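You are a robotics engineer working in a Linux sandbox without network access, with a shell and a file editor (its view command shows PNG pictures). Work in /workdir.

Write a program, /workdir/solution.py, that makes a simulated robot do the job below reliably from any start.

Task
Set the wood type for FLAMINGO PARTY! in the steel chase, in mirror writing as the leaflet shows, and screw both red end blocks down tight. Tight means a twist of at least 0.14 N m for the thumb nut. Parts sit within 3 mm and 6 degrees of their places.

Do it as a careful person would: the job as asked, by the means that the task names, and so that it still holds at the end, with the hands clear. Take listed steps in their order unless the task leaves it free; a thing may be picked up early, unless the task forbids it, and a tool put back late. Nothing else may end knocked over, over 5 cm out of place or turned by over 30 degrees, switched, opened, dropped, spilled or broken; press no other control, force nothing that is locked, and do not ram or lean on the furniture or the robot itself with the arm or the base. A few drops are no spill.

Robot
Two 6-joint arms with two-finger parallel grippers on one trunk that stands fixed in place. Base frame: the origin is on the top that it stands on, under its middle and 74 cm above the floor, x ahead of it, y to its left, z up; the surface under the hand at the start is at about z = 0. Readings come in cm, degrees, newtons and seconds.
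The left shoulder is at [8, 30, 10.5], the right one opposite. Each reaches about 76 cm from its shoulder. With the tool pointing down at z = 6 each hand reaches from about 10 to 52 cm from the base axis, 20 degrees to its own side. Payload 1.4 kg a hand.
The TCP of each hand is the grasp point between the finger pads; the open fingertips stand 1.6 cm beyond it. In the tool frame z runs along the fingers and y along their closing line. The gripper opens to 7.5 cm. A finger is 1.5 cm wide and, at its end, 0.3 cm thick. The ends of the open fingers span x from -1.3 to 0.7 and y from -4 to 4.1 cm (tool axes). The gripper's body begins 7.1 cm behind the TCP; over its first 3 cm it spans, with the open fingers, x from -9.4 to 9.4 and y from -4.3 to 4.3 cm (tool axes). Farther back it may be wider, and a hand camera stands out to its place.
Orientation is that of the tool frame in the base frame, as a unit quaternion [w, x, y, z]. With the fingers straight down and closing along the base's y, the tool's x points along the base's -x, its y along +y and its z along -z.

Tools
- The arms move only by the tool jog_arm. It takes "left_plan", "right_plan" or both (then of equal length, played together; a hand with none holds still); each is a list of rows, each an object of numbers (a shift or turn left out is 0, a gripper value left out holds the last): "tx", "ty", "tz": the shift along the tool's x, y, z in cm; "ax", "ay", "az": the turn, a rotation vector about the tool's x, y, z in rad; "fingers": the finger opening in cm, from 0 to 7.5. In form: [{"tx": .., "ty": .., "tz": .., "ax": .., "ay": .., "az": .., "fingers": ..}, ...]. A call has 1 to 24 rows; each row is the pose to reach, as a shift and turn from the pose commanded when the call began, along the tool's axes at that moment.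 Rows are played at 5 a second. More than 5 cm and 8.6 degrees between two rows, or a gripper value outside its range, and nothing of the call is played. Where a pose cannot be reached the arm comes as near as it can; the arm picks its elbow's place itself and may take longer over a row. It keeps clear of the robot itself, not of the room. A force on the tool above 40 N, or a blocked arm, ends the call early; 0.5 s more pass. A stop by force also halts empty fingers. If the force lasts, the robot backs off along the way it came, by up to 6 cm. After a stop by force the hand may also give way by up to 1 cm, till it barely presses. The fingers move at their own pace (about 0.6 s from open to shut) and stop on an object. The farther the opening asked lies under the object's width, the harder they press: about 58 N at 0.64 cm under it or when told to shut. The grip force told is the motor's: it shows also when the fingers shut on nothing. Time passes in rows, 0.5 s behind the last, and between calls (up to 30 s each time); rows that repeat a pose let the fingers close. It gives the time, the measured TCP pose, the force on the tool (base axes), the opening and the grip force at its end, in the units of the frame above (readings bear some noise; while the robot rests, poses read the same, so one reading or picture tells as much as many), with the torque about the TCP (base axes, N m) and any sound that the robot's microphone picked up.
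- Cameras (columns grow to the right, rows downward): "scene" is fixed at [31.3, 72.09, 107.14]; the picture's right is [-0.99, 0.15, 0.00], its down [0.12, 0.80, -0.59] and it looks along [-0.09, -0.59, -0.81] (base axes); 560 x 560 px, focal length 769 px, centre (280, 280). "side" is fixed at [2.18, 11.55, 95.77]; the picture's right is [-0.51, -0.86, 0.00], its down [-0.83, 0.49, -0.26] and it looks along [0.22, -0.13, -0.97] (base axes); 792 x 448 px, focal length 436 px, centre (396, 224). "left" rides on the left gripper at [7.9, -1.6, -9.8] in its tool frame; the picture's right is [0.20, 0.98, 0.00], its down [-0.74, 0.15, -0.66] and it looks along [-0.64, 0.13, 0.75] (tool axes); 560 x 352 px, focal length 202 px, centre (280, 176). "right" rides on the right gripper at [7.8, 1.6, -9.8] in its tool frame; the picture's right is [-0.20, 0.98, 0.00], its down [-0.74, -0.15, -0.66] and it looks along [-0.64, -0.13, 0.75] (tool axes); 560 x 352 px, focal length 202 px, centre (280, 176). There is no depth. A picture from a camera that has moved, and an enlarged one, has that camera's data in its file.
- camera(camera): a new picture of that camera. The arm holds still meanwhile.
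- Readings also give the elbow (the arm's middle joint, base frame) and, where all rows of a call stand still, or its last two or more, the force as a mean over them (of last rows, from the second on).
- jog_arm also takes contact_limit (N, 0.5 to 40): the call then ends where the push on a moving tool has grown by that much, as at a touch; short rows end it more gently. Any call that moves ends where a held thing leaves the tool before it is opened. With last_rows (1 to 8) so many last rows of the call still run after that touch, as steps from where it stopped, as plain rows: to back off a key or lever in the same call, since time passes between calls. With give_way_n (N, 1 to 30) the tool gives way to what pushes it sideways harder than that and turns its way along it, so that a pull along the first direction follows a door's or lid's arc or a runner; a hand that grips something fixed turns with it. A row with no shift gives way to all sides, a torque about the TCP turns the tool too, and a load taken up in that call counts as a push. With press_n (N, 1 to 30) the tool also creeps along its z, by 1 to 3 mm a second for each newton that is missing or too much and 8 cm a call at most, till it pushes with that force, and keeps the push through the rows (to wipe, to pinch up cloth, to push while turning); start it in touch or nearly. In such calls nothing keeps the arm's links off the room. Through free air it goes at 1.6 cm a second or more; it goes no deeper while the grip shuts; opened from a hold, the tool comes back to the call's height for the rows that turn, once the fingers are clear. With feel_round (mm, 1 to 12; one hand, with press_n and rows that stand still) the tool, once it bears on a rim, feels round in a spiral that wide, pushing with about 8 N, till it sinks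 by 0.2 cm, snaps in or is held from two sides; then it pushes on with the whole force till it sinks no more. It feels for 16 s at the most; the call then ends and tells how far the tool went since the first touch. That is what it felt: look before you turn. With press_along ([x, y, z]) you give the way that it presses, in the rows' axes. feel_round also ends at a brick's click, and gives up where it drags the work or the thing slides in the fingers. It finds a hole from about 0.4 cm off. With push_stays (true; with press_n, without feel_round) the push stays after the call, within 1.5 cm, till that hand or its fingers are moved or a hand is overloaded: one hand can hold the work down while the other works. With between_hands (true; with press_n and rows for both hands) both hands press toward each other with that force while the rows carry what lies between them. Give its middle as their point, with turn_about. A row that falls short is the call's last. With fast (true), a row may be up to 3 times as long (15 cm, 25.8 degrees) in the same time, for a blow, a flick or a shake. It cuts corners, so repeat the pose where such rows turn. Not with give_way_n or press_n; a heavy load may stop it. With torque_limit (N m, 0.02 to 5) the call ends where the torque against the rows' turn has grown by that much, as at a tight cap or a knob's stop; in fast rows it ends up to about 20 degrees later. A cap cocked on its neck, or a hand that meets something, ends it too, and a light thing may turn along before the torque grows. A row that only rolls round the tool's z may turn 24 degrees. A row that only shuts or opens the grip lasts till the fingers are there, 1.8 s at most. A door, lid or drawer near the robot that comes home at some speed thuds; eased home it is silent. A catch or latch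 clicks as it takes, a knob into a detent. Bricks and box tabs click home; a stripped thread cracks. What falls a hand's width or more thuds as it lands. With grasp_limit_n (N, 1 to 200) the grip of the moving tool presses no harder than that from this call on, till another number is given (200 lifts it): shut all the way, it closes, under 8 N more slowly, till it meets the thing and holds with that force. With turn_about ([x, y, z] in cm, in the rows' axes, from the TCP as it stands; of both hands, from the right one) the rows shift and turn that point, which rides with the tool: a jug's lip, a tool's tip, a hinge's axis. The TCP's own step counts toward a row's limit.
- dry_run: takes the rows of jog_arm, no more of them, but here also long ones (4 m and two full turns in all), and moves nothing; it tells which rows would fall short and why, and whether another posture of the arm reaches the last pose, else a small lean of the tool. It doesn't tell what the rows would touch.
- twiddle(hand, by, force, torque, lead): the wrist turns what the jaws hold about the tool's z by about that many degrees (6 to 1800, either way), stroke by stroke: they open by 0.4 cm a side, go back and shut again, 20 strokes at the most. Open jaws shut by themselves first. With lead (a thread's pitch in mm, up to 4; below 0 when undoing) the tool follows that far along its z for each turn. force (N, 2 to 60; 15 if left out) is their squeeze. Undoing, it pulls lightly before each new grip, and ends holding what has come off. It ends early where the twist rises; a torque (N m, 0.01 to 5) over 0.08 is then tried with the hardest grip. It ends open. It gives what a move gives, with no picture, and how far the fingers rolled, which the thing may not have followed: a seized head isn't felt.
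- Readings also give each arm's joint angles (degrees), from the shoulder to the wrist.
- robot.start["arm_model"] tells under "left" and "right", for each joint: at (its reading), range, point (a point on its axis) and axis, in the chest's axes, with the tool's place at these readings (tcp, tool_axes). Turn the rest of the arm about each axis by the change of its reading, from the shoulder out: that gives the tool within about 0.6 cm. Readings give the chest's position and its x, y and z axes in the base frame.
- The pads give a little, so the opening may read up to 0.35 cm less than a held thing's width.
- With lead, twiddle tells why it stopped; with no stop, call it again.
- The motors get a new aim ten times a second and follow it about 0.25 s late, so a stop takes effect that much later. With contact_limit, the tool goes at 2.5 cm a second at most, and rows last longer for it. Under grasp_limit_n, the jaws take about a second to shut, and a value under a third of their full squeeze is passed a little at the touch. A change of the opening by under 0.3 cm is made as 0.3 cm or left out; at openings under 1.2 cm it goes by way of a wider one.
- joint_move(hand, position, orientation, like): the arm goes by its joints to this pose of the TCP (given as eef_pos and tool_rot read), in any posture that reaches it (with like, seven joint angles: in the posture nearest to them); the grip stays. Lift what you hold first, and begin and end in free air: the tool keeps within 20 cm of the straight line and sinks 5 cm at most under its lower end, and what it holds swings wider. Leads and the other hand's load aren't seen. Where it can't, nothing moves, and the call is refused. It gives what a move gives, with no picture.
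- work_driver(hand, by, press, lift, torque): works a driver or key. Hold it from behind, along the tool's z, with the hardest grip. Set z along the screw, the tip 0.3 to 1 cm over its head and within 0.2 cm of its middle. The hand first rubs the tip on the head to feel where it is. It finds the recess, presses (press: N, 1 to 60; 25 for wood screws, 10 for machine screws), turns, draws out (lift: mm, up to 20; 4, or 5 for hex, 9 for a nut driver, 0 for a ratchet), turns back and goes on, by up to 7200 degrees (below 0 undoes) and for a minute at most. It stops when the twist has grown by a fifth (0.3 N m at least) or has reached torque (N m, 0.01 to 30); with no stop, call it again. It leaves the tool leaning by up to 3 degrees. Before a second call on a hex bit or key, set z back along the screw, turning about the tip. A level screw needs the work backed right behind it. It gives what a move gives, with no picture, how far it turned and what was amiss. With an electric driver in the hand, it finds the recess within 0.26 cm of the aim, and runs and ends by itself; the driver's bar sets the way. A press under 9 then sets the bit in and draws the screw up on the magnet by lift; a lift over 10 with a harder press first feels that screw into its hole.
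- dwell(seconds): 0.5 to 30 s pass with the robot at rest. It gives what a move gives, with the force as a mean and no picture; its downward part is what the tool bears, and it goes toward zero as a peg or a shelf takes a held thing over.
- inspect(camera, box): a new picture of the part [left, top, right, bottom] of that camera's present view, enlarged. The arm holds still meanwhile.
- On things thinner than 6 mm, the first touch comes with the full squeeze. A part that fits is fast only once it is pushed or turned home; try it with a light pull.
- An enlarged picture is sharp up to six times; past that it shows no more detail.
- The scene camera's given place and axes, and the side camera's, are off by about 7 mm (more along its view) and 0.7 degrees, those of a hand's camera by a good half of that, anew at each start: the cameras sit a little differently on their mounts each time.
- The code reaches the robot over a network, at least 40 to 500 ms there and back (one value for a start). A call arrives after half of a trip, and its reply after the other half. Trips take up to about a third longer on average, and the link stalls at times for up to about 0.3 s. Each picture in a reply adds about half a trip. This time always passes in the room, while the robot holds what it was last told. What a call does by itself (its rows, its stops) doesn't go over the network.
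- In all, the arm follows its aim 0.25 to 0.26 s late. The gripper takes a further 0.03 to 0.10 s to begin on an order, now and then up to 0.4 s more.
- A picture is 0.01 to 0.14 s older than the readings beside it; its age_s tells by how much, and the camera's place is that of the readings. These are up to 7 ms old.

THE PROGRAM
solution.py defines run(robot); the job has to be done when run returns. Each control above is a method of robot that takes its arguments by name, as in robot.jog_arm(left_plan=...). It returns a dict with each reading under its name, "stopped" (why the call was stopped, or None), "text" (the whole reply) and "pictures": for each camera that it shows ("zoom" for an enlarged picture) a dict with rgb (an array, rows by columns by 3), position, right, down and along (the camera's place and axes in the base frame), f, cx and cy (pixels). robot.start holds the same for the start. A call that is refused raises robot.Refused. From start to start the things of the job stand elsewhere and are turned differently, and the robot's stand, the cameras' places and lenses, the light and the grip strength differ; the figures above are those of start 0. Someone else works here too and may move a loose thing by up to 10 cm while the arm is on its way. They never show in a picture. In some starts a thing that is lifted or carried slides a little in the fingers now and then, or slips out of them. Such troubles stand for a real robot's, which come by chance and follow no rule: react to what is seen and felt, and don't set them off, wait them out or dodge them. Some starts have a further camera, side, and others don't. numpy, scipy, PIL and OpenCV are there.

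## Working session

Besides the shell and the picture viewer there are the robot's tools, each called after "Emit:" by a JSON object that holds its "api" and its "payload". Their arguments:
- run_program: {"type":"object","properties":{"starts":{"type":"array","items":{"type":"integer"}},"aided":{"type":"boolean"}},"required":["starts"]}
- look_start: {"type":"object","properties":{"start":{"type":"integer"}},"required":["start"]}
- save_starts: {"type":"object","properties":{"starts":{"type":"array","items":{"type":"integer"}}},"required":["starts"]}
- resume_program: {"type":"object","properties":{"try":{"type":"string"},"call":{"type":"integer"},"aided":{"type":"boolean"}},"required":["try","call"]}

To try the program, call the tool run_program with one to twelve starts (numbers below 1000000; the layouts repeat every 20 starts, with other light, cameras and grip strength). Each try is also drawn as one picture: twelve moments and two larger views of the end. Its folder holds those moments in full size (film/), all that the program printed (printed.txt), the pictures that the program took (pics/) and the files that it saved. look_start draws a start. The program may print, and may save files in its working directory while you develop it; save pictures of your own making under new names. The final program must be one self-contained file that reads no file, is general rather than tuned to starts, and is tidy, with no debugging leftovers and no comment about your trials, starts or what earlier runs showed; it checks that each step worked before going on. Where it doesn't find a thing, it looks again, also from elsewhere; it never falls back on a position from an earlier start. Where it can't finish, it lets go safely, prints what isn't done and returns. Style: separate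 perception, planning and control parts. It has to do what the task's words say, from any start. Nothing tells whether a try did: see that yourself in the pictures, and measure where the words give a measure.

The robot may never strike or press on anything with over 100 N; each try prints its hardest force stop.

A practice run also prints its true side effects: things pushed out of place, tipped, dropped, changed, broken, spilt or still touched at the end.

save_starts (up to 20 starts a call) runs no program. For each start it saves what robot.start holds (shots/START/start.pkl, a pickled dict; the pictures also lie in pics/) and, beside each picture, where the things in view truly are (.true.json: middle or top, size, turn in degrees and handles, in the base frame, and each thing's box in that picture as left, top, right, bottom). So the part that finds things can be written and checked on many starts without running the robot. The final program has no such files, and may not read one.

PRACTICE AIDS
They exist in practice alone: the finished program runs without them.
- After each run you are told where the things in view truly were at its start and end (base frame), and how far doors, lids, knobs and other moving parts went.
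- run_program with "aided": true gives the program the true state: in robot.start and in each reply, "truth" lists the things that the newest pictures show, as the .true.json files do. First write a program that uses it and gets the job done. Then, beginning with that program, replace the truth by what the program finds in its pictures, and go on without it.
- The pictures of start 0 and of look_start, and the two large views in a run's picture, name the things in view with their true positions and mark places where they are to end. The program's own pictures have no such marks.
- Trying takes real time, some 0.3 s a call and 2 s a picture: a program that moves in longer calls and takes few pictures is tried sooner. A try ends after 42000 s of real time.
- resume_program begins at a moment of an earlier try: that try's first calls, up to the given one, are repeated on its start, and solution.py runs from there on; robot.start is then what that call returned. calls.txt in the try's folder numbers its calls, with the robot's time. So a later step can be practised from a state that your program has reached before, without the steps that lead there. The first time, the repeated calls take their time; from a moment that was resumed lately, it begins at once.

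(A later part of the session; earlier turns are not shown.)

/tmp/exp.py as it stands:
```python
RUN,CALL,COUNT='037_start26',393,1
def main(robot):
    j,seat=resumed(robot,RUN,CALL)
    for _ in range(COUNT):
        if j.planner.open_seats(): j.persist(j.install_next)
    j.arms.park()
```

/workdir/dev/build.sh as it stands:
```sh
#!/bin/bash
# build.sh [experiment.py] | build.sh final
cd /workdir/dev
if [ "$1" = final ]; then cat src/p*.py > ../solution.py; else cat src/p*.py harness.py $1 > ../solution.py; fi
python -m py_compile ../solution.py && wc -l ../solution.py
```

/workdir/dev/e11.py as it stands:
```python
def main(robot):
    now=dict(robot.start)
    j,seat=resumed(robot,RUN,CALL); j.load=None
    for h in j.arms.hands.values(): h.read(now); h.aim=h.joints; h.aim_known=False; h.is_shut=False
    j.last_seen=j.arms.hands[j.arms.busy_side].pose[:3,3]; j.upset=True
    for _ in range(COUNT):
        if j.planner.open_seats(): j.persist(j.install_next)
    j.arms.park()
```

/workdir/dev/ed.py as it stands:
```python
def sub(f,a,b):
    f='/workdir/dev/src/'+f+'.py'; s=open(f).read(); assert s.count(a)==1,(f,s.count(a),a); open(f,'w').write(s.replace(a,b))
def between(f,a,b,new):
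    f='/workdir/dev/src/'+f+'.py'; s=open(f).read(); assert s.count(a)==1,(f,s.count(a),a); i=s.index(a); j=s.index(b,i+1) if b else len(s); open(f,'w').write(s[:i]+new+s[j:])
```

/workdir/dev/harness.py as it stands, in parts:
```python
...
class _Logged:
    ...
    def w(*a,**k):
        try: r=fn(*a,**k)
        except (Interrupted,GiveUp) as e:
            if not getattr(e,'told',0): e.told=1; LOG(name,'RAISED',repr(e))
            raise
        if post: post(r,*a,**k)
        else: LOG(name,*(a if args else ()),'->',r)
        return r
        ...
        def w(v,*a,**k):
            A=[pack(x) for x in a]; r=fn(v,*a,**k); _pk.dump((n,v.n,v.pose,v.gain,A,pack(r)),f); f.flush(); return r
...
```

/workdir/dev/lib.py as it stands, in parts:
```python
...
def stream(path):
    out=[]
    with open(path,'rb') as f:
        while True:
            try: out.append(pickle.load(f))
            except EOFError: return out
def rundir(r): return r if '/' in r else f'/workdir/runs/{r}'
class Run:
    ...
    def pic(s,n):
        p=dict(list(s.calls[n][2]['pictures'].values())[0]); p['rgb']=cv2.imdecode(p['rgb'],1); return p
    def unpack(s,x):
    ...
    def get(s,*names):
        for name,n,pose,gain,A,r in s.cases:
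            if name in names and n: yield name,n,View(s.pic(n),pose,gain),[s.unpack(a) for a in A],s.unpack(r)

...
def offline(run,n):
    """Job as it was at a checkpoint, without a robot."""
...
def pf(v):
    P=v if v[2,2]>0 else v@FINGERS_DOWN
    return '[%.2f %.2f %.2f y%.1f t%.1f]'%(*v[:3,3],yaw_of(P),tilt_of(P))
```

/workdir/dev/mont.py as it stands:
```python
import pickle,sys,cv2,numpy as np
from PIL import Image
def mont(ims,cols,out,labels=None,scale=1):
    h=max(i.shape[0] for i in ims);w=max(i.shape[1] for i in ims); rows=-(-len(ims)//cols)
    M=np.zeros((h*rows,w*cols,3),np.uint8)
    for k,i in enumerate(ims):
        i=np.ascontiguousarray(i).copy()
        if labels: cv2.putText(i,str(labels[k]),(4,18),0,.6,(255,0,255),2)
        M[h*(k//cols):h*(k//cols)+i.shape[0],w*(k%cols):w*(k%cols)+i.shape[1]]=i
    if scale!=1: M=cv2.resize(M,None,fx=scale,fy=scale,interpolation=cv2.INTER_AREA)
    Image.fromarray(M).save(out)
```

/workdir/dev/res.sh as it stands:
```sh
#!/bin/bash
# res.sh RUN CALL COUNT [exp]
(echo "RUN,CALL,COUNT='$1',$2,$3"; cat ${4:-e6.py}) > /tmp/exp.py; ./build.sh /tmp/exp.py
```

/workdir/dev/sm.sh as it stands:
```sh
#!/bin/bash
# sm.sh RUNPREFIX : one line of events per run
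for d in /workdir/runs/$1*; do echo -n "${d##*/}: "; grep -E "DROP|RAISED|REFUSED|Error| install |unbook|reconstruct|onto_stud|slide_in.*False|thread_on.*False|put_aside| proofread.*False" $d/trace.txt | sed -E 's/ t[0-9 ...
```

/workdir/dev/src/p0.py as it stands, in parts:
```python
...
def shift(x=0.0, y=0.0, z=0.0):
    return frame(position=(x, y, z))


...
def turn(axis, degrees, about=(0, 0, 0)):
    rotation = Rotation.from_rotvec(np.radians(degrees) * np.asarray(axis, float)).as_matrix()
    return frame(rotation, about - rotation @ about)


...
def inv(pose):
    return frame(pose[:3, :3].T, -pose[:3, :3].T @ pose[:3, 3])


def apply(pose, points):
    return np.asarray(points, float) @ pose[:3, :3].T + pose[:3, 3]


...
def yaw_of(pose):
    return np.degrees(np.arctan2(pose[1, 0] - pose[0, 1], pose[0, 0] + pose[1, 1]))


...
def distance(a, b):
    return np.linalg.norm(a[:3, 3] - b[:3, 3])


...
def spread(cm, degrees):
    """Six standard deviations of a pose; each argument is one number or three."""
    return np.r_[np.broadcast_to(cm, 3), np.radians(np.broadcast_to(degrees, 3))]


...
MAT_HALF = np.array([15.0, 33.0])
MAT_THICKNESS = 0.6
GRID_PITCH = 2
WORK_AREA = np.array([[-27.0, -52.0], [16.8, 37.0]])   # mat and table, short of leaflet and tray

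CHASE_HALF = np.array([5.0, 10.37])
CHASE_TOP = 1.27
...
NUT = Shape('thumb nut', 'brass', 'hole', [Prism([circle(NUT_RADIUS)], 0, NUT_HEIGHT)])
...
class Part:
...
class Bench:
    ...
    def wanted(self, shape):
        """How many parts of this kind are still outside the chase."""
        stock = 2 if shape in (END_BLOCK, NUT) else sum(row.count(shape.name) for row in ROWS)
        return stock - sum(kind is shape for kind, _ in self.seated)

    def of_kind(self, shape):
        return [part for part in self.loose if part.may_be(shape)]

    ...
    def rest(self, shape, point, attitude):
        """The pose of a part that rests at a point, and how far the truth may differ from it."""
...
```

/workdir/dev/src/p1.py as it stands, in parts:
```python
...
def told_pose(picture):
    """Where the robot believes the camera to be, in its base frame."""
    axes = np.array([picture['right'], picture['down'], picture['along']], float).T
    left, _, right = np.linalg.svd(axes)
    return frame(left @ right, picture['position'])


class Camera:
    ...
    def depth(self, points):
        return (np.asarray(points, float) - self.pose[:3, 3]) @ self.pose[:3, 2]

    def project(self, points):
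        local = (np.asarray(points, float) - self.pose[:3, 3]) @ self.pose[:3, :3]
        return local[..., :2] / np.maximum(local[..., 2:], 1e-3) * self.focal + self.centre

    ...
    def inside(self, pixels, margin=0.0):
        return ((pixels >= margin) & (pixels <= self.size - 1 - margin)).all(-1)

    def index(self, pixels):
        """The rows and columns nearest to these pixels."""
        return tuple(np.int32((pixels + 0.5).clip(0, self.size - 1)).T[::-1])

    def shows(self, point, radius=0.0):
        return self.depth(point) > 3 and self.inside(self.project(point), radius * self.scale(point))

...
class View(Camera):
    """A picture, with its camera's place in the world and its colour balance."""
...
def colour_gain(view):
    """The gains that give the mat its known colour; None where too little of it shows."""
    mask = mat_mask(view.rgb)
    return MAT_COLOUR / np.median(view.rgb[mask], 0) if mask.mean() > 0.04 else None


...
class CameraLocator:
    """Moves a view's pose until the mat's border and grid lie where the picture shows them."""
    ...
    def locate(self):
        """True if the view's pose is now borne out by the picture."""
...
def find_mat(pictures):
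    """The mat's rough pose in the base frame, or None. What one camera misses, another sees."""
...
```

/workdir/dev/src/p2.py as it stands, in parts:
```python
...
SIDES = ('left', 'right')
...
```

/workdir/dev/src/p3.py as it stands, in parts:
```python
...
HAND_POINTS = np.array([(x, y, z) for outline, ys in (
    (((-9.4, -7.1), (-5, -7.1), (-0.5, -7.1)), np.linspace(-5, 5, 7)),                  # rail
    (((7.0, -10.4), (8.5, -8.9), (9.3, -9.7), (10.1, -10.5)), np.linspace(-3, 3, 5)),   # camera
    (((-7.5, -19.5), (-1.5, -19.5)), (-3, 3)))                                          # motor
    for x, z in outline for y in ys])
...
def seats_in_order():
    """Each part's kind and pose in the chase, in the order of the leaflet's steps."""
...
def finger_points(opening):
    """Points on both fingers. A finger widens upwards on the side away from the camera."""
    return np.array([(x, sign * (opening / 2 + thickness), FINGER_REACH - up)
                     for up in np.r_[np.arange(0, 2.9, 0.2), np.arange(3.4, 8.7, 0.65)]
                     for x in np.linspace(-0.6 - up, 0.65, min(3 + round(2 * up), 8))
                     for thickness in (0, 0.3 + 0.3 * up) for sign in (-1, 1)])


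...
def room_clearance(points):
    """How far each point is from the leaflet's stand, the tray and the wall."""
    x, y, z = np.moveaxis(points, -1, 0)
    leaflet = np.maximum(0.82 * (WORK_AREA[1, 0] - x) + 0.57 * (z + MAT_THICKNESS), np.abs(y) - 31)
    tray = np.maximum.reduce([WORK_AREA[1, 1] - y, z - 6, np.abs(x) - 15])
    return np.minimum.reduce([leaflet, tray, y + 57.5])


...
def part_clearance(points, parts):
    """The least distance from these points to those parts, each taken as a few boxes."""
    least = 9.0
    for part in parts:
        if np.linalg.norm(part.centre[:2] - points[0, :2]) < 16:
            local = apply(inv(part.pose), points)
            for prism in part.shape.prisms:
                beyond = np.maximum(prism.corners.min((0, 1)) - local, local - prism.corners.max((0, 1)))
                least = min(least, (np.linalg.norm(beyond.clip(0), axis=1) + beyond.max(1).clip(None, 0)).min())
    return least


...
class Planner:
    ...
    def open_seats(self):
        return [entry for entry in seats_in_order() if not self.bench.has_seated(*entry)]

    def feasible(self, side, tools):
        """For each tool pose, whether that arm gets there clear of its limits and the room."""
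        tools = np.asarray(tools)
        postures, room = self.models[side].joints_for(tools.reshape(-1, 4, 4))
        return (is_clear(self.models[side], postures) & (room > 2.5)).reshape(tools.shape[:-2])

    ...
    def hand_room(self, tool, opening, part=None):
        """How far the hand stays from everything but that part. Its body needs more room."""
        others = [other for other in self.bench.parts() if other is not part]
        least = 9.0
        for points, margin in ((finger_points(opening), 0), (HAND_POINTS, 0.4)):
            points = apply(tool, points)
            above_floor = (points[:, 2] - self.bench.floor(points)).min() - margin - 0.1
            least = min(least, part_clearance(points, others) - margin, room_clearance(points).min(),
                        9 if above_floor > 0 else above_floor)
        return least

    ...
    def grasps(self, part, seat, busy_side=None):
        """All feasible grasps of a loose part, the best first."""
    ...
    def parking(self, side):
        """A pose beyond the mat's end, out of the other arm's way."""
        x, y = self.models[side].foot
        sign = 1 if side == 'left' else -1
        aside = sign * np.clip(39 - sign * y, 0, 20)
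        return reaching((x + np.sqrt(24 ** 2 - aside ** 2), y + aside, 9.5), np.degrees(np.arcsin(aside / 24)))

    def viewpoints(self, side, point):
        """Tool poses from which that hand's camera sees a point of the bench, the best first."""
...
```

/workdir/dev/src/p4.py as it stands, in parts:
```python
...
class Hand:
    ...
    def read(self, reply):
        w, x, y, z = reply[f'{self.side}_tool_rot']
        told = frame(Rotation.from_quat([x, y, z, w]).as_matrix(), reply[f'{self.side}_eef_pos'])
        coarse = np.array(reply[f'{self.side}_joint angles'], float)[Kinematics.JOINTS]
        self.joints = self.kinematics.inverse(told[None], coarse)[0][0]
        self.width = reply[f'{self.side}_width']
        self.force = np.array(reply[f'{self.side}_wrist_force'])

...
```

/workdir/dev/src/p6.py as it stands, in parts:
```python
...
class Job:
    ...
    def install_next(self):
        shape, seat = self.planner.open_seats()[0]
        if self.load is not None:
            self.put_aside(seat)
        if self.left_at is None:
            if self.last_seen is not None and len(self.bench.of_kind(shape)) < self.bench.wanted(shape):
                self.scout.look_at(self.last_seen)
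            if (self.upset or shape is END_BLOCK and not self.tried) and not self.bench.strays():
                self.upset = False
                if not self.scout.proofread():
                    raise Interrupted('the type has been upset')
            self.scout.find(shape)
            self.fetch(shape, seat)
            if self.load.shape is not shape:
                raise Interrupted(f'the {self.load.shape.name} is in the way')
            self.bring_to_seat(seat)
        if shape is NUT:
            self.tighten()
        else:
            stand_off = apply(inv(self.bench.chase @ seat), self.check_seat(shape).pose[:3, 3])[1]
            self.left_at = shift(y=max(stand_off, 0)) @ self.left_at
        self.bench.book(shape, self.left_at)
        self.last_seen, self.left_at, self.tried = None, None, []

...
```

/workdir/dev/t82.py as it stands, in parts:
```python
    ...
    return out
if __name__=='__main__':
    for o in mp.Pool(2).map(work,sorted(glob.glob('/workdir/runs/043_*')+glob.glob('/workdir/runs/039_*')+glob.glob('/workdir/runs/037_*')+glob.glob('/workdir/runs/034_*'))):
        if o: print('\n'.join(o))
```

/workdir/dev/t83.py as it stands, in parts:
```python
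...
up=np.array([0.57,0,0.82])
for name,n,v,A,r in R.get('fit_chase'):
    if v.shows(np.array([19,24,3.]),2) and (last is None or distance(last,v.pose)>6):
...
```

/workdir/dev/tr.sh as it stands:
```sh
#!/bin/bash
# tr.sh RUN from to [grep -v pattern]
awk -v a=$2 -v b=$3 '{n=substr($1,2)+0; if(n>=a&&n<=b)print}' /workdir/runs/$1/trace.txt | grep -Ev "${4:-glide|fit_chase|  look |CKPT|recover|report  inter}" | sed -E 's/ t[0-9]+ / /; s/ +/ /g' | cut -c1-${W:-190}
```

```bash
cd /workdir/dev; python - <<'E'
from ed import *
sub('p3','''    """How far each point is from the leaflet's stand, the tray and the wall."""''','''    """How far each point is from anywhere that the leaflet's stand, the tray or the wall may be."""''')
sub('p3',"    leaflet = np.maximum(0.82 * (WORK_AREA[1, 0] - x) + 0.57 * (z + MAT_THICKNESS), np.abs(y) - 31)",
"    leaflet = np.maximum(-apply(inv(LEAFLET), points)[..., 0], np.abs(y) - MAT_HALF[1])")
sub('p0',"""short of leaflet and tray
""","""short of leaflet and tray
LEAFLET = shift(16.3, 0, -MAT_THICKNESS) @ turn(Y, 30)  # the plane of its stand, at its nearest to the mat
""")
sub('p3',"""        least = 9.0
        for points, margin in ((finger_points(opening), 0), (HAND_POINTS, 0.4)):""","""        known_free = 0 if part is None else -room_clearance(apply(part.pose, part.shape.corners)).min(initial=0)
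        least = 9.0
        for points, margin in ((finger_points(opening), 0), (HAND_POINTS, 0.4)):""")
sub('p3',"room_clearance(points).min(),\n","room_clearance(points).min() + known_free,\n")
E
cat > t85.py <<'E'
import sys,os
if len(sys.argv)>1:
    import glob,pickle,time,json
    src=open('lib.py').read().replace("/src/p","/"+sys.argv[1]+"/p"); exec(src)
else:
    from lib import *
import multiprocessing as mp
def work(r):
    j,seat=offline(r,100); b=j.bench; rng=np.random.default_rng(int(r[-3:])); out=[]
    seats=seats_in_order()
    for k in range(14):
        shape,seat=seats[rng.choice([2,4,9,16,17,18,19])]
        x=rng.uniform(11,16.5 if shape is NUT else 15); y=rng.uniform(-33,33) if shape.body=='wood' else rng.uniform(-22,22)
        p=Part(shape,b.rest(shape,(x,y),turn(Z,rng.uniform(-180,180)))[0]); b.loose=[p]
        G=j.planner.grasps(p,seat)
        V=sum(len(j.planner.viewpoints(s,p.centre)) for s in SIDES)
        out.append((r[-3:],shape.name,round(x,1),round(y,1),round(yaw_of(p.pose)),len(G),bool(G and G[0].direct),V))
    return out
if __name__=='__main__':
    L=sum(mp.Pool(2).map(work,sorted(glob.glob('/workdir/runs/039_*'))),[])
    print(len(L),'none',[l for l in L if l[5]<2],'direct',sum(l[6] for l in L),'min views',min(l[7] for l in L))
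E
export OMP_NUM_THREADS=1; time python t85.py; python t85.py src_bak10
```

```text
154 none [] direct 104 min views 8
154 none [] direct 105 min views 8
real	0m14.134s
user	0m25.161s
sys	0m0.148s
```

```bash
cd /workdir/dev; cat > t86.py <<'E'
from lib import *
def located(P,cam,mat):
    v=View(P[cam],inv(mat)@told_pose(P[cam])); g=colour_gain(v); v.gain=1.0 if g is None else g
    v.located=CameraLocator(v,np.diag(spread(1.5,1.0)**2)).locate(); return v
def mask(v):
    r,g,b=cv2.split(v.smooth+4); return np.float32((b>1.35*r)&(b>g)|(g>1.7*b)&(r>g)), np.float32((r+g+b<200)&(abs(r-b)<15))
G=np.mgrid[-22:18:0.5,32:48:0.25,1:14:0.25].reshape(3,-1).T
for r in sorted(glob.glob('/workdir/runs/039_*')+glob.glob('/workdir/runs/043_start12*')+glob.glob('/workdir/runs/037_start2*')+glob.glob('/workdir/runs/034_start2[25]')):
    R=Run(r); P=R.start['pictures']; mat=find_mat(P.values())
    V=[located(P,c,mat) for c in P if c not in SIDES]
    for name,n,v,A,res in R.get('fit_chase'):
        if v.shows(np.array([-3,39,4.]),2) and all(distance(w.pose,v.pose)>7 for w in V): V.append(v)
        if len(V)>14: break
    yes=no=0
    for v in V:
        m,d=mask(v); u=v.project(G); ok=v.inside(u)&(v.depth(G)>3); ix=v.index(u)
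        yes=yes+ok*m[ix]; no=no+ok*(1-m[ix])*(1-d[ix])
    S=G[(yes>=3)&(no<=1)]
    print(r[-12:],len(V),len(S),*((np.percentile(S,0.5,axis=0),np.percentile(S,99.7,axis=0)) if len(S) else ()))
E
python t86.py
```

```text
/034_start22 15 9081 [-10.5   33.25   1.  ] [ 7.38 47.75  8.75]
/034_start25 15 15224 [-11.5   33.25   1.  ] [ 6.5  47.75 13.  ]
/037_start24 15 18021 [-12.    35.25   1.  ] [ 6.5  47.75 10.5 ]
/037_start26 15 8167 [-11.5   33.75   1.  ] [ 7.   47.75  6.5 ]
/037_start27 15 15317 [-11.5  36.5   1. ] [ 6.   47.75 10.75]
039_start109 14 9977 [-11.5  37.    1. ] [ 7.   47.75  7.  ]
039_start110 15 11181 [-13.    35.75   1.  ] [ 8.5  47.75  8.5 ]
039_start111 11 18165 [-11.5  32.    1. ] [ 5.   47.75  8.  ]
039_start112 15 9519 [-11.5   37.75   1.  ] [ 6.22 47.75  8.75]
039_start113 15 16983 [-10.5   35.23   1.  ] [ 7.53 47.75  9.5 ]
039_start114 13 15254 [-11.   36.5   1. ] [ 6.5  47.75 12.75]
039_start115 14 9895 [-6.   36.25  1.  ] [ 6.   47.75  7.5 ]
039_start116 12 8371 [-12.   37.5   1. ] [ 7.   47.75  6.  ]
039_start117 14 14473 [-11.5  34.5   1. ] [ 7.5  47.75 12.25]
039_start118 14 16898 [-12.    33.25   1.  ] [ 7.   47.75  6.75]
039_start119 14 18887 [-11.5  33.5   1. ] [ 8.   47.75 11.25]
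043_start120 15 18378 [-11.5   34.25   1.  ] [ 7.5  47.75  8.25]
043_start121 15 3213 [-10.5   33.75   1.  ] [ 6.5  47.75  9.25]
043_start123 15 12777 [-11.  34.   1.] [ 7.   47.75  7.  ]
043_start124 15 11805 [-12.    37.25   1.  ] [ 6.   47.75  6.25]
043_start128 15 12854 [-10.87  36.75   1.  ] [ 7.5  47.75 10.36]
```

```bash
cd /workdir/dev; python - <<'E'
from ed import *
sub('p3',"np.maximum.reduce([WORK_AREA[1, 1] - y, z - 6, np.abs(x) - 15])","np.maximum.reduce([TRAY_Y - y, z - TRAY_TOP, np.abs(x) - MAT_HALF[0]])")
sub('p3',"tray, y + 57.5])","tray, y - WALL_Y])")
sub('p0',"""at its nearest to the mat
""","""at its nearest to the mat
TRAY_Y, TRAY_TOP, WALL_Y = 34.5, 6.0, -57.5
""")
E
sed -e 's/x=rng.uniform(11.*/x=rng.uniform(-16,14); y=rng.uniform(27,33.5 if shape.body=="wood" else 30)/' -e 's/\[2,4,9,16,17,18,19\]/[2,4,7,8,9,11,13,14,15]/' t85.py > t87.py; export OMP_NUM_THREADS=1; python t87.py; python t87.py src_bak10; python - <<'E'
import json,glob,re
# displaced positions seen so far are in the run replies; list the extreme loose parts in the checkpoints
import sys; sys.path.insert(0,'/workdir/dev')
from lib import *
for r in sorted(glob.glob('/workdir/runs/039_*')+glob.glob('/workdir/runs/029_*')+glob.glob('/workdir/runs/030_*')):
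    S={}
    for k,d in stream(r+'/ckpt.pkl'):
        for n,p in d['loose']:
            c=p['pose'][:3,3]
            if p['quality']>.8 and (c[1]>30 or c[0]>13 or c[1]<-32 or c[0]<-14): S[n]=c.round(1)
    print(r[-12:],S)
E
```

```text
154 none [('114', 'A', 13.9, 32.4, -151, 1, False, 18)] direct 80 min views 16
154 none [] direct 95 min views 16
/029_start16 {'thumb nut': array([ 15.2, -19.4,  -0.4]), 'A': array([-20.1, -36.2,  -0.6])}
/029_start17 {'thumb nut': array([13.5, -1.7, -0. ])}
/029_start19 {'thumb nut': array([13.5, 20.3, -0. ]), 'A': array([ -9.6, -33. ,  -0.2])}
/029_start24 {'A': array([-19. , -32.3,  -0.6])}
/029_start26 {'A': array([-10.3, -34.1,  -0.3])}
/029_start33 {'thumb nut': array([13.6, -1.7,  0. ]), 'A': array([-13.2, -39.2,  -0.6]), 'balloon': array([-15.3,  24.8,  -0.2])}
/030_start20 {'thumb nut': array([ 13.6, -10.1,  -0. ]), 'A': array([ -8.5, -33.3,  -0.1])}
/030_start22 {}
/030_start25 {'balloon': array([-14.5,  27. ,  -0.1]), 'thumb nut': array([13.3,  5.5, -0. ]), 'A': array([-18.3, -28.4,  -0.6])}
/030_start27 {'A': array([-18.7, -33.4,  -0.6])}
/030_start29 {}
/030_start31 {'A': array([ -7.3, -33.8,  -0.4]), 'thumb nut': array([ 15.3, -15.8,  -0.1])}
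/030_start32 {'I': array([13.3,  9.4, -0. ]), 'balloon': array([-15.2,  26.4,  -0.1])}
/030_start38 {'thumb nut': array([15.2, 13.7, -0.2]), 'A': array([-24.3, -28.8,  -0.6])}
039_start109 {'thumb nut': array([15.1, -2.7, -0.1])}
039_start110 {'thumb nut': array([13.6,  4.1, -0. ]), 'balloon': array([-15.2,  24.9,  -0. ])}
039_start111 {'A': array([ -7.3, -33.8,  -0.4]), 'thumb nut': array([ 15.2, -15.7,  -0.2])}
039_start112 {'I': array([13.3,  9.4, -0. ]), '!': array([-14.8,  26.7,   0.3]), 'balloon': array([-15.1,  26.5,  -0. ])}
039_start113 {'thumb nut': array([13.6, -1.7, -0. ]), 'A': array([-13.2, -39.2,  -0.6]), 'balloon': array([-15.3,  24.8,  -0.1])}
039_start114 {'thumb nut': array([14.2, -0.4, -0. ]), 'A': array([-20. , -30.7,  -0.6])}
039_start115 {'A': array([-13.8, -33.8,  -0.2])}
039_start116 {'thumb nut': array([ 16.6, -22.1,  -0.6]), 'A': array([-20.1, -36.2,  -0.6])}
039_start117 {'thumb nut': array([13.5, -1.6, -0. ])}
039_start118 {'thumb nut': array([15.3, 13.6, -0.2]), 'A': array([-24.3, -28.8,  -0.6])}
039_start119 {'thumb nut': array([13.5, 20.3, -0. ]), 'A': array([ -9.6, -32.9,  -0.2])}
```

```bash
cd /workdir/dev; python - <<'E'
from ed import *
sub('p0',"[16.8, 37.0]","[17.6, 37.0]")
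E
cat > t88.py <<'E'
import sys,os
if len(sys.argv)>1:
    import glob,pickle,time,json
    src=open('lib.py').read().replace("/src/p","/"+sys.argv[1]+"/p"); exec(src)
else:
    from lib import *
import multiprocessing as mp
def work(r):
    out=[]
    for k,d in stream(rundir(r)+'/ckpt.pkl'):
        if d['load']: continue
        j,seat=offline(r,k); shape=j.planner.open_seats()[0][0]
        for part in j.bench.of_kind(shape)[:1]:
            a=j.planner.grasps(part,seat,j.arms.busy_side)
            out.append(f'{r[-3:]} {k} {part.shape.name} {pf(part.pose)} '+(f'{a[0].side} {pf(a[0].tool)} d{a[0].direct}' if a else 'NONE'))
    for s in SIDES: out.append(f'{r[-3:]} park {s} {j.planner.feasible(s,[j.planner.parking(s)])}')
    return out
if __name__=='__main__':
    with mp.Pool(2) as P:
        for o in P.map(work,sorted(glob.glob('/workdir/runs/039_*')+glob.glob('/workdir/runs/030_*'))): print('\n'.join(o))
E
export OMP_NUM_THREADS=1; python t88.py > /tmp/new.txt; python t88.py src_bak10 > /tmp/old.txt; wc -l /tmp/new.txt; diff /tmp/old.txt /tmp/new.txt | grep '^[<>]'; grep -E 'park.*False|NONE' /tmp/new.txt
```

```text
461 /tmp/new.txt
< t20 658 thumb nut [13.58 -10.14 -0.00 y2.8 t0.1] right [13.58 -10.14 1.95 y62.8 t0.1] dTrue
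> t20 658 thumb nut [13.58 -10.14 -0.00 y2.8 t0.1] right [13.58 -10.14 1.95 y82.8 t0.1] dTrue
< t31 570 thumb nut [11.99 -7.44 -0.00 y-3.1 t0.0] left [11.99 -7.43 1.95 y56.9 t0.0] dTrue
> t31 570 thumb nut [11.99 -7.44 -0.00 y-3.1 t0.0] right [11.66 -7.68 2.03 y36.9 t15.0] dTrue
< t38 81 A [4.51 22.08 -0.00 y-0.7 t0.3] left [4.53 22.89 2.73 y-90.7 t30.2] dTrue
> t38 81 A [4.51 22.08 -0.00 y-0.7 t0.3] right [4.52 21.64 2.80 y89.2 t19.8] dTrue
< t38 248 flamingo [-4.00 22.00 0.00 y0.0 t0.0] left [-4.00 22.80 2.74 y-90.0 t30.0] dTrue
> t38 248 flamingo [-4.00 22.00 0.00 y0.0 t0.0] right [-4.00 21.72 2.83 y90.0 t10.0] dTrue
< 110 581 thumb nut [13.58 16.77 -0.00 y2.3 t0.1] left [13.58 16.77 1.95 y62.3 t0.1] dTrue
> 110 581 thumb nut [13.58 16.77 -0.00 y2.3 t0.1] left [13.58 16.77 1.95 y-117.7 t0.1] dTrue
< 114 537 thumb nut [14.15 -0.40 -0.00 y2.8 t0.1] right [14.15 -0.40 1.95 y142.8 t0.1] dTrue
< 114 675 thumb nut [14.15 -0.40 -0.00 y2.8 t0.1] right [14.15 -0.40 1.95 y142.8 t0.1] dTrue
> 114 537 thumb nut [14.15 -0.40 -0.00 y2.8 t0.1] right [14.15 -0.40 1.95 y-77.2 t0.1] dTrue
> 114 675 thumb nut [14.15 -0.40 -0.00 y2.8 t0.1] right [14.15 -0.40 1.95 y-77.2 t0.1] dTrue
< 115 508 thumb nut [12.09 -1.41 -0.00 y2.2 t0.1] right [12.09 -1.41 1.95 y22.2 t0.1] dTrue
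< 115 636 thumb nut [12.09 -1.41 -0.00 y2.2 t0.1] right [12.09 -1.41 1.95 y22.2 t0.1] dTrue
> 115 508 thumb nut [12.09 -1.41 -0.00 y2.2 t0.1] right [12.09 -1.41 1.95 y62.2 t0.1] dTrue
> 115 636 thumb nut [12.09 -1.41 -0.00 y2.2 t0.1] right [12.09 -1.41 1.95 y62.2 t0.1] dTrue
< 116 693 thumb nut [15.44 -19.42 -0.55 y7.6 t41.5] right [15.38 -19.61 1.86 y5.5 t15.6] dFalse
> 116 693 thumb nut [15.44 -19.42 -0.55 y7.6 t41.5] right [14.99 -19.64 1.70 y4.9 t30.3] dFalse
< 118 81 A [4.53 22.08 -0.00 y-0.7 t0.3] left [4.55 22.89 2.73 y-90.7 t30.2] dTrue
> 118 81 A [4.53 22.08 -0.00 y-0.7 t0.3] right [4.53 21.65 2.80 y89.3 t19.8] dTrue
< 118 242 flamingo [-4.00 22.00 0.00 y-0.0 t0.0] left [-4.00 22.80 2.74 y-90.0 t30.0] dTrue
> 118 242 flamingo [-4.00 22.00 0.00 y-0.0 t0.0] right [-4.00 21.72 2.83 y90.0 t10.0] dTrue
< 119 537 thumb nut [13.48 20.27 -0.00 y0.1 t0.0] left [13.48 20.27 1.95 y40.1 t0.0] dTrue
< 119 657 thumb nut [11.97 -20.79 -0.00 y-1.0 t0.0] right [11.97 -20.79 1.95 y-21.0 t0.0] dTrue
> 119 537 thumb nut [13.48 20.27 -0.00 y0.1 t0.0] left [13.48 20.27 1.95 y-79.9 t0.0] dTrue
> 119 657 thumb nut [11.97 -20.79 -0.00 y-1.0 t0.0] right [11.97 -20.79 1.95 y-61.0 t0.0] dTrue
```

```bash
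cd /workdir/dev; grep -n "CKPT" /workdir/runs/043_start128/trace.txt | awk -F'#' '{print $2}' | awk '$1>380 && $1<420'; W=150 ./tr.sh 043_start128 398 412; grep -n "CKPT" /workdir/runs/043_start130/trace.txt | awk -F'#' '{print $2}' | awk '$1>190 && $1<215'
```

```text
390 t511 CKPT fetch flamingo
400 t524 CKPT bring_to_seat [-2.70 -8.38 0.42 y0.0 t0.0]
#399 grip left 0 w 2.48 [-2.64 28.16 2.64 y-89.8 t20.0]
#400 fetch flamingo [-2.70 -8.38 0.42 y0.0 t0.0] -> None
#402 DROP flamingo [-2.98 -0.86 3.56 y-0.3 t1.1]
#403 bring_to_seat RAISED Interrupted('dropped')
#404 grip left 0 w 0.00 [-6.48 -5.86 6.34 y-90.1 t19.7]
#405 grip left 0.90 w 0.99 [-6.48 -5.85 6.34 y-90.1 t19.6]
#405 find flamingo [-6.47 -6.33 3.56] -> None
#409 fit_seated -> <F q0.88 [-2.30 -8.47 0.42 y-0.3 t0.5]>
#409 fit_seated -> <L q0.82 [-2.42 -6.86 0.48 y-0.4 t1.3]>
#410 fit_seated -> <A q0.93 [-2.52 -5.04 0.58 y-1.3 t2.5]>
#411 fit_seated -> <M q0.32 [-2.39 -3.07 0.46 y-0.5 t0.3]>
#411 fit_seated -> <I q-1.00 [-2.40 -1.32 0.43 y-0.9 t1.3]>
#412 fit_seated -> <N q0.10 [-2.40 0.06 0.44 y-0.2 t0.5]>
192 t258 CKPT fetch A
203 t277 CKPT bring_to_seat [2.70 -5.23 0.42 y0.0 t0.0]
```

```bash
cd /workdir/dev; ./res.sh 043_start128 400 1 e11.py
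```

```text
2708 ../solution.py
```

Emit:
{"api": "resume_program", "payload": {"try": "043_start128", "call": 405}}

```text
start 128: the program ran to its end; ended at 665 s after 92 calls; force stops 0; side effects: none; picture: runs/044_start128/film.png
truly, at the start (base frame, cm): type chase middle [31.2, -4.3, 1.7], turned -90.0 degrees; letter block middle [26.7, -26.6, 1.8], turned -90.0 degrees; letter block middle [33.7, -21.0, 1.8], turned -90.0 degrees; letter block middle [40.7, 17.6, 1.8], turned -90.0 degrees; letter block middle [33.7, -26.6, 1.8], turned -90.0 degrees; letter block middle [40.7, 12.0, 1.8], turned -90.0 degrees; letter block middle [33.7, -32.2, 1.8], turned -90.0 degrees; letter block middle [40.7, -26.6, 1.8], turned -90.0 degrees; letter block middle [33.7, 17.6, 1.8], turned -90.0 degrees; flamingo block middle [33.7, 23.2, 1.8], turned -90.0 degrees; letter block middle [26.7, 12.0, 1.8], turned -90.0 degrees; letter block middle [19.9, -35.6, 1.4], turned -90.0 degrees; letter block middle [33.7, 12.0, 1.8], turned -90.0 degrees; letter block middle [26.7, -21.0, 1.8], turned -90.0 degrees; letter block middle [26.7, 23.2, 1.8], turned -90.0 degrees; exclamation block middle [40.7, -21.0, 1.8], turned -90.0 degrees
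truly, at the end (base frame, cm): type chase middle [31.1, -4.3, 1.7], turned -90.0 degrees; letter block middle [33.8, -12.9, 2.2], turned -90.0 degrees; letter block middle [33.8, -11.4, 2.2], turned -90.0 degrees; letter block middle [33.8, -9.6, 2.2], turned -90.0 degrees; letter block middle [33.8, -7.6, 2.2], turned -90.0 degrees; letter block middle [33.8, -5.9, 2.2], turned -90.0 degrees; letter block middle [33.8, -4.4, 2.2], turned -90.0 degrees; letter block middle [33.8, -2.6, 2.2], turned -90.0 degrees; letter block middle [33.8, -0.6, 2.2], turned -91.0 degrees; flamingo block middle [28.4, -12.7, 2.2], turned -90.0 degrees; letter block middle [26.7, 12.0, 1.8], turned -90.0 degrees; letter block middle [19.8, -35.6, 1.4], turned -90.0 degrees; letter block middle [33.7, 12.0, 1.8], turned -90.0 degrees; letter block middle [26.7, -21.0, 1.8], turned -90.0 degrees; letter block middle [26.7, 23.2, 1.8], turned -90.0 degrees; exclamation block middle [40.7, -21.0, 1.8], turned -90.0 degrees
calls 92 t 665.2 cpu 24
```

```bash
cd /workdir/dev; python - <<'E'
from ed import *
sub('p6',"""            if self.last_seen is not None and len(self.bench.of_kind(shape)) < self.bench.wanted(shape):
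""","""            known = sum(part.shape is shape for part in self.bench.of_kind(shape))
            if self.last_seen is not None and known < self.bench.wanted(shape):
""")
E
W=130 ./sm.sh 044; W=200 ./tr.sh 043_start123 855 975 'fit_chase|  look |CKPT|recover|report  inter|find_chase|look_at' | cut -c1-175
```

```text
044_start128: #42 R:flamingo? q0.93 t0 #42 proofread -> False #57 R:balloon? q0.92 t90 #71 R:flamingo? q0.94 t0 [fl] 
#855 recognise -> <Y? q0.79 [-6.61 4.50 0.84 y0.4 t36.1]>
#855 find Y [-7.57 1.16 3.54] -> None
#857 glide left [-7.23 4.42 11.60 y-47.5 t0.0] err [ 0.01 -0.12 0.02] [-0.2 -0.1 -0. ] F [ 0.1 -0.6 0.4] w 7.51
#860 glide left [-8.22 39.00 11.10 y23.0 t0.0] err [0.06 0.11 0.07] [ 0.4 -0. 0.1] F [ 0.6 -0.8 0.6] w 7.51
#863 glide right [-6.06 0.77 11.55 y108.4 t15.0] err [ 0.11 0.09 -0.01] [ 0.1 -0.2 -0.4] F [-0.2 -0.3 0.2] w 7.47
#866 glide right [-6.42 -39.00 11.10 y-20.5 t0.0] err [-0.06 0.06 0.01] [0.2 0.2 0.3] F [ 0.8 -0.2 0. ] w 7.47
#870 glide left [-3.99 6.59 11.55 y-147.5 t15.0] err [ 0.07 0.08 -0.02] [ 0.3 0.2 -0. ] F [-1.4 -0.2 0.1] w 7.51
#872 reconstruct -> <Y? q0.86 [-6.74 4.53 1.13 y0.5 t35.2]>
#874 glide left [-8.21 39.00 11.10 y23.0 t0.0] err [-0.06 -0.05 -0.05] [-0.1 0.1 -0.4] F [-0.1 0.8 0.2] w 7.51
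#875 choose_grasp Y [-2.70 1.00 0.42 y0.0 t0.0] -> (G(right c6.8 d1 o3.1 [-8.40 4.51 3.50 y90.6 t35.2]) <Y? q0.86 [-6.74 4.53 1.13 y0.5 t35.2]>)
#878 glide right [-9.32 4.50 6.62 y90.6 t35.2] err [-0.02 0.08 0.08] [ 0.4 -0. -0.1] F [-0.1 -0.3 -0.2] w 4.48
#880 identify -> <Y? q0.90 [-6.73 4.54 1.11 y0.4 t35.0]>
#881 glide right [-9.31 4.53 4.79 y90.3 t35.0] err [ 0.09 -0.11 -0.02] [-0.2 0.1 0. ] F [-0.8 -0.3 -0.2] w 3.11
#882 glide right [-8.39 4.53 3.48 y90.3 t35.0] err [ 0.08 -0.07 0.34] [ 0.1 -0.5 0.1] F [-0.4 -0.5 1.6] w 3.11
#883 glide right [-8.39 4.53 3.48 y90.3 t35.0] err [0.32 0.14 0.33] [ 0.2 -0.8 -0.1] F [0.2 1.9 1.2] w 3.11
#884 glide right [-8.39 4.53 3.48 y90.3 t35.0] err [0.16 0.26 0.24] [ 0.3 -0.8 0.1] F [ 0.9 -0.3 2.2] w 3.11
#885 glide right [-8.39 4.53 3.48 y90.3 t35.0] err [0.3 0.17 0.28] [ 0.8 -0.7 -0.1] F [0.9 2.1 2.4] w 3.11
#886 grip right 0 w 2.26 [-8.50 4.66 3.97 y90.6 t35.2]
#887 glide right [-9.31 4.53 6.62 y90.3 t35.0] err [-0.07 -0.1 -0.57] [-0.7 0.7 0. ] F [ 0.3 0.4 -0.3] w 2.26
#887 fetch Y [-2.70 1.00 0.42 y0.0 t0.0] -> None
#889 glide right [-7.77 1.35 6.46 y89.9 t0.4] err [-0.22 0.01 -0.34] [-0.1 0.9 -0.1] F [-1.1 -2.2 -0.2] w 2.26
#891 fit_held -> <Y q0.62 [-8.12 1.09 3.22 y-0.8 t2.5]>
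#892 glide right [-7.80 2.28 4.90 y90.6 t9.0] err [-0.2 0.01 -0.1 ] [-0.2 0.6 0. ] F [-0.5 0.1 1.5] w 2.26
#893 glide right [-7.80 2.28 4.90 y90.6 t9.0] err [-0.11 -0.07 -0.06] [-0.2 0.4 -0.1] F [0.3 1. 0.2] w 2.26
#894 glide right [-7.75 2.28 3.40 y90.7 t1.9] err [ 0.06 -0.07 1.38] [ 0.3 -1.1 -0.1] F [-1.2 -0.3 8.6] w 2.26
#894 slide_in [-2.70 1.01 0.42 y0.0 t0.0] -> False
#896 glide right [-7.69 2.20 6.28 y90.6 t2.5] err [-0.08 -0.22 -0.43] [-0.4 0.4 -0. ] F [ 0.1 -0.2 -0.4] w 2.26
#897 glide right [-2.69 -2.84 11.55 y46.6 t15.0] err [-0.23 -0.01 -0.49] [-0.2 0.8 0.4] F [0.3 1.1 0.3] w 2.26
#900 glide right [-7.74 1.75 6.48 y90.7 t1.9] err [-0.09 0.09 -0.2 ] [-0.1 0.5 -0.4] F [-0.1 -1.3 -1.5] w 2.26
#902 fit_held -> <Y q0.66 [-7.72 1.26 3.22 y-1.6 t0.9]>
#903 glide right [-7.85 2.37 4.94 y91.2 t9.3] err [-0.24 -0.11 -0.54] [-0.7 0.8 0.2] F [-0.4 0.7 1.3] w 2.26
#904 glide right [-7.85 2.37 4.94 y91.2 t9.3] err [-0.08 -0.13 -0.48] [-0.5 0.8 -0.3] F [-1.4 -0.3 -0.1] w 2.26
#905 glide right [-7.85 2.37 4.94 y91.2 t9.3] err [-0.21 -0.02 -0.37] [-0.4 0.5 0.1] F [-0.4 0.1 -0.8] w 2.26
#906 glide right [-7.85 2.37 4.94 y91.2 t9.3] err [-0.03 0.04 -0.05] [-0.1 0.2 -0.1] F [ 0.8 1.8 -0.9] w 2.26
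#907 glide right [-7.80 2.37 3.44 y91.3 t2.1] err [0.1 0.05 0.51] [ 0.2 -0.9 -0.6] F [-1.7 -1.4 3.4] w 2.22
#907 slide_in [-2.70 1.10 0.42 y0.0 t0.0] -> False
#909 glide right [-7.70 2.41 6.45 y90.7 t2.5] err [ 0.1 -0.04 -0.04] [ 0.2 -0.2 -0.1] F [-0.6 -0.1 -0.3] w 2.22
#910 glide right [-2.69 -2.84 11.55 y46.6 t15.0] err [ 0.09 -0.17 0.04] [-0.4 -0.3 0. ] F [0. 0. 0.] w 2.22
#913 glide right [-7.78 1.73 6.52 y91.3 t2.1] err [0.14 0.06 0.24] [ 0.6 -0.5 -0.2] F [-0.4 -0.4 0. ] w 2.22
#915 fit_held -> <Y q0.66 [-7.37 1.19 3.66 y-0.9 t0.6]>
#916 glide right [-7.78 2.24 5.01 y93.2 t9.4] err [0.03 0.03 0.05] [ 0. 0. -0.] F [0.5 0.4 1.1] w 2.22
#917 glide right [-7.72 2.24 3.51 y93.3 t2.0] err [-0.06 -0.07 1.06] [ 0.4 -0.6 -0.6] F [-0.5 -0.2 5.3] w 2.26
#917 slide_in [-2.58 1.00 0.42 y2.0 t0.0] -> False
#919 glide right [-7.78 2.16 6.57 y92.6 t2.2] err [ 0.05 -0.05 -0.18] [-0.2 0.1 -0. ] F [0.6 0.9 0.6] w 2.26
#920 glide right [-2.69 -2.84 11.55 y46.6 t15.0] err [-0.03 -0.17 -0.21] [-0.2 -0. 0.3] F [-0.1 1.2 -0.2] w 2.26
#923 glide right [-7.80 1.71 6.59 y91.3 t2.0] err [ 0.01 -0.11 0.05] [ 0.1 -0.2 -0.4] F [-1.2 -1.4 -0.5] w 2.26
#925 fit_held -> <Y q0.70 [-7.51 1.08 3.45 y-0.9 t0.3]>
#926 glide right [-8.02 2.21 5.07 y89.1 t9.4] err [-0.03 -0.02 -0.32] [-0.6 0.1 0.3] F [0.5 0.7 1.5] w 2.26
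#927 glide right [-8.02 2.21 5.07 y89.1 t9.4] err [ 0.06 -0.09 -0.27] [-0.4 0.2 -0. ] F [ 0.3 -0.4 -0.1] w 2.26
#928 glide right [-8.02 2.21 5.07 y89.1 t9.4] err [-0.07 -0.04 -0.15] [-0.2 -0. -0.1] F [ 0.8 0.8 -0.8] w 2.26
#929 glide right [-8.02 2.21 5.07 y89.1 t9.4] err [ 0.07 -0.01 0.14] [ 0. -0. -0.1] F [-0.6 -0.1 -0.7] w 2.26
#930 glide right [-7.95 2.21 3.58 y89.2 t2.0] err [0.12 0.05 0.36] [ 0.1 -0.9 -0. ] F [-0.5 -1.1 2.4] w 2.26
#930 slide_in [-2.82 1.00 0.42 y-2.0 t0.0] -> False
#932 glide right [-7.83 2.27 6.44 y89.2 t2.6] err [ 0.01 0.03 -0.09] [-0. -0.2 0. ] F [0.6 1.3 0.2] w 2.26
#933 glide right [-2.68 -2.84 11.55 y46.7 t15.0] err [-0.05 0.02 0. ] [ 0.1 -0.1 -0. ] F [ 0.1 -0.8 -0.8] w 2.26
#934 bring_to_seat RAISED Interrupted("the Y doesn't go into its place as it is held")
#935 grip right 0 w 2.26 [-2.91 -2.69 11.58 y47.0 t15.1]
#937 glide right [-6.02 -13.50 6.69 y91.3 t1.5] err [-0.05 -0.08 0.05] [-0. -0.1 -0.5] F [-0.5 0.6 0.6] w 2.26
#939 fit_held -> <Y q0.71 [-6.03 -13.95 3.55 y-0.4 t1.2]>
#940 glide right [-6.03 -13.52 3.03 y91.2 t1.5] err [ 0.11 -0.03 0.52] [ 0.2 -0.2 0.2] F [-0.4 -0.4 5.6] w 2.26
#942 grip right 4.00 w 4.03 [-5.89 -13.51 3.63 y91.5 t1.4]
#943 glide right [-5.89 -13.51 6.63 y91.5 t1.4] err [ 0. -0.01 0.02] [ 0.1 -0.1 -0.2] F [-0.2 -0.2 -0.6] w 4.03
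#943 put_aside [-2.70 1.00 0.42 y0.0 t0.0] -> None
#943 find Y [ -5.87 -13.99 0.43] -> None
#945 glide right [-4.37 -3.06 11.60 y48.3 t0.0] err [ 0.09 -0.07 0.13] [ 0.4 -0.2 0.1] F [-0.3 -1.2 -0.5] w 7.51
#947 fit_seated -> <F q0.87 [-2.51 -8.43 0.58 y-0.1 t1.2]>
#948 fit_seated -> <L q0.85 [-2.42 -6.90 0.48 y-0.4 t1.5]>
#949 fit_seated -> <A q0.83 [-2.52 -5.07 0.56 y0.4 t1.7]>
#950 fit_seated -> <M q0.80 [-2.49 -3.06 0.54 y0.6 t0.9]>
#951 fit_seated -> <I q0.79 [-2.47 -1.29 0.47 y0.6 t3.4]>
#951 fit_seated -> <N q0.86 [-2.45 0.09 0.46 y0.4 t0.9]>
#952 fit_seated -> <G q0.91 [-2.48 1.93 0.50 y0.5 t1.3]>
#952 fit_seated -> <O q0.91 [-2.46 3.84 0.51 y-0.7 t1.2]>
#953 fit_seated -> <flamingo q0.90 [-7.96 -8.17 0.55 y0.0 t4.2]>
#954 fit_seated -> <P q0.90 [-7.92 -6.35 0.51 y0.0 t3.2]>
#955 fit_seated -> <A q0.91 [-7.77 -4.41 0.34 y-0.1 t1.4]>
#956 fit_seated -> <R q0.81 [-7.75 -2.54 0.38 y0.1 t0.8]>
#957 fit_seated -> <T q0.84 [-7.83 -0.76 0.39 y0.0 t2.2]>
#957 proofread -> True
#958 choose_grasp Y [-2.70 1.00 0.42 y0.0 t0.0] -> (G(right c1.2 d1 o4.0 [-6.00 -14.28 2.83 y90.0 t10.0]) <Y q1.00 [-6.00 -14.00 0.00 y0.0 t0.0]>)
#959 glide right [-6.00 -14.28 6.33 y90.0 t10.0] err [-0.13 0.04 0.02] [-0.3 0.1 -0. ] F [ 1.6 0.5 -0.1] w 4.51
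#961 identify -> <Y q0.96 [-5.89 -13.81 -0.01 y1.5 t0.1]>
#962 glide right [-5.89 -14.08 4.46 y91.5 t9.9] err [-0.21 -0.03 -0.29] [-0.2 0.3 -0.1] F [0.5 0.3 0.8] w 4.00
#963 glide right [-5.89 -14.08 4.46 y91.5 t9.9] err [-0.07 -0.02 0.14] [0. 0. 0.1] F [ 0.7 1. -0.2] w 4.00
#964 glide right [-5.89 -14.08 2.82 y91.5 t9.9] err [ 0.04 -0.09 -0.06] [ 0.2 -0.1 -0.2] F [ 1.3 1.3 -0.3] w 4.00
#965 grip right 0 w 2.48 [-5.88 -14.17 2.68 y91.4 t9.9]
#966 glide right [-5.89 -14.08 6.33 y91.5 t9.9] err [ 0.16 -0.03 -0.07] [-0.1 -0.1 -0. ] F [-0.1 -0.3 -0.4] w 2.48
#966 fetch Y [-2.70 1.00 0.42 y0.0 t0.0] -> None
#968 glide right [-7.77 0.79 6.27 y89.9 t10.2] err [ 0.17 -0.05 0.04] [-0.1 -0.1 0.3] F [ 0.4 -1.1 -0.9] w 2.48
#970 fit_held -> <Y q0.78 [-7.45 0.95 3.56 y0.1 t0.5]>
#971 glide right [-7.83 1.36 4.69 y90.3 t13.4] err [ 0.02 -0.05 0.02] [ 0. 0.1 -0.1] F [ 0.4 -0.1 0.4] w 2.48
#972 glide right [-7.81 1.36 3.19 y89.5 t10.5] err [ 0.07 -0.13 -0.08] [-0.4 0.2 -0.1] F [ 0. -0.7 1.7] w 2.48
#973 glide right [-7.81 0.81 3.19 y89.5 t10.5] err [ 0.03 -0.44 -0.05] [-0.7 0. -0.1] F [0.4 2.2 0.2] w 2.48
#973 slide_in [-2.70 1.00 0.42 y0.0 t0.0] -> True
#975 grip right 3.50 w 3.48 [-7.81 0.54 3.16 y89.5 t10.2]
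```

```bash
cd /workdir/dev; cp -r src src_bak11; ./build.sh final; awk 'length>120{print FILENAME": "FNR": "length}' ../solution.py; python - <<'E'
import ast,re,collections
s=open('/workdir/solution.py').read(); t=ast.parse(s)
words=collections.Counter(re.findall(r'[A-Za-z_]\w*',s))
for n in ast.walk(t):
    names=[n.name] if isinstance(n,(ast.FunctionDef,ast.ClassDef)) else [n.id] if isinstance(n,ast.Name) and isinstance(n.ctx,ast.Store) else [a.asname or a.name for a in n.names] if isinstance(n,(ast.Import,ast.ImportFrom)) else []
    for k in names:
        if words[k]<2: print('unused',k)
E
python -m pyflakes ../solution.py 2>&1 | head; grep -n "print(\|open(" ../solution.py
```

```text
2579 ../solution.py
../solution.py: 564: 122
python3.13: No module named pyflakes
2575:        print(f'Stopped: {reason}.')
2577:        print('Not in place or not tight:', ', '.join(shape.name for shape, _ in left) or 'none')
```

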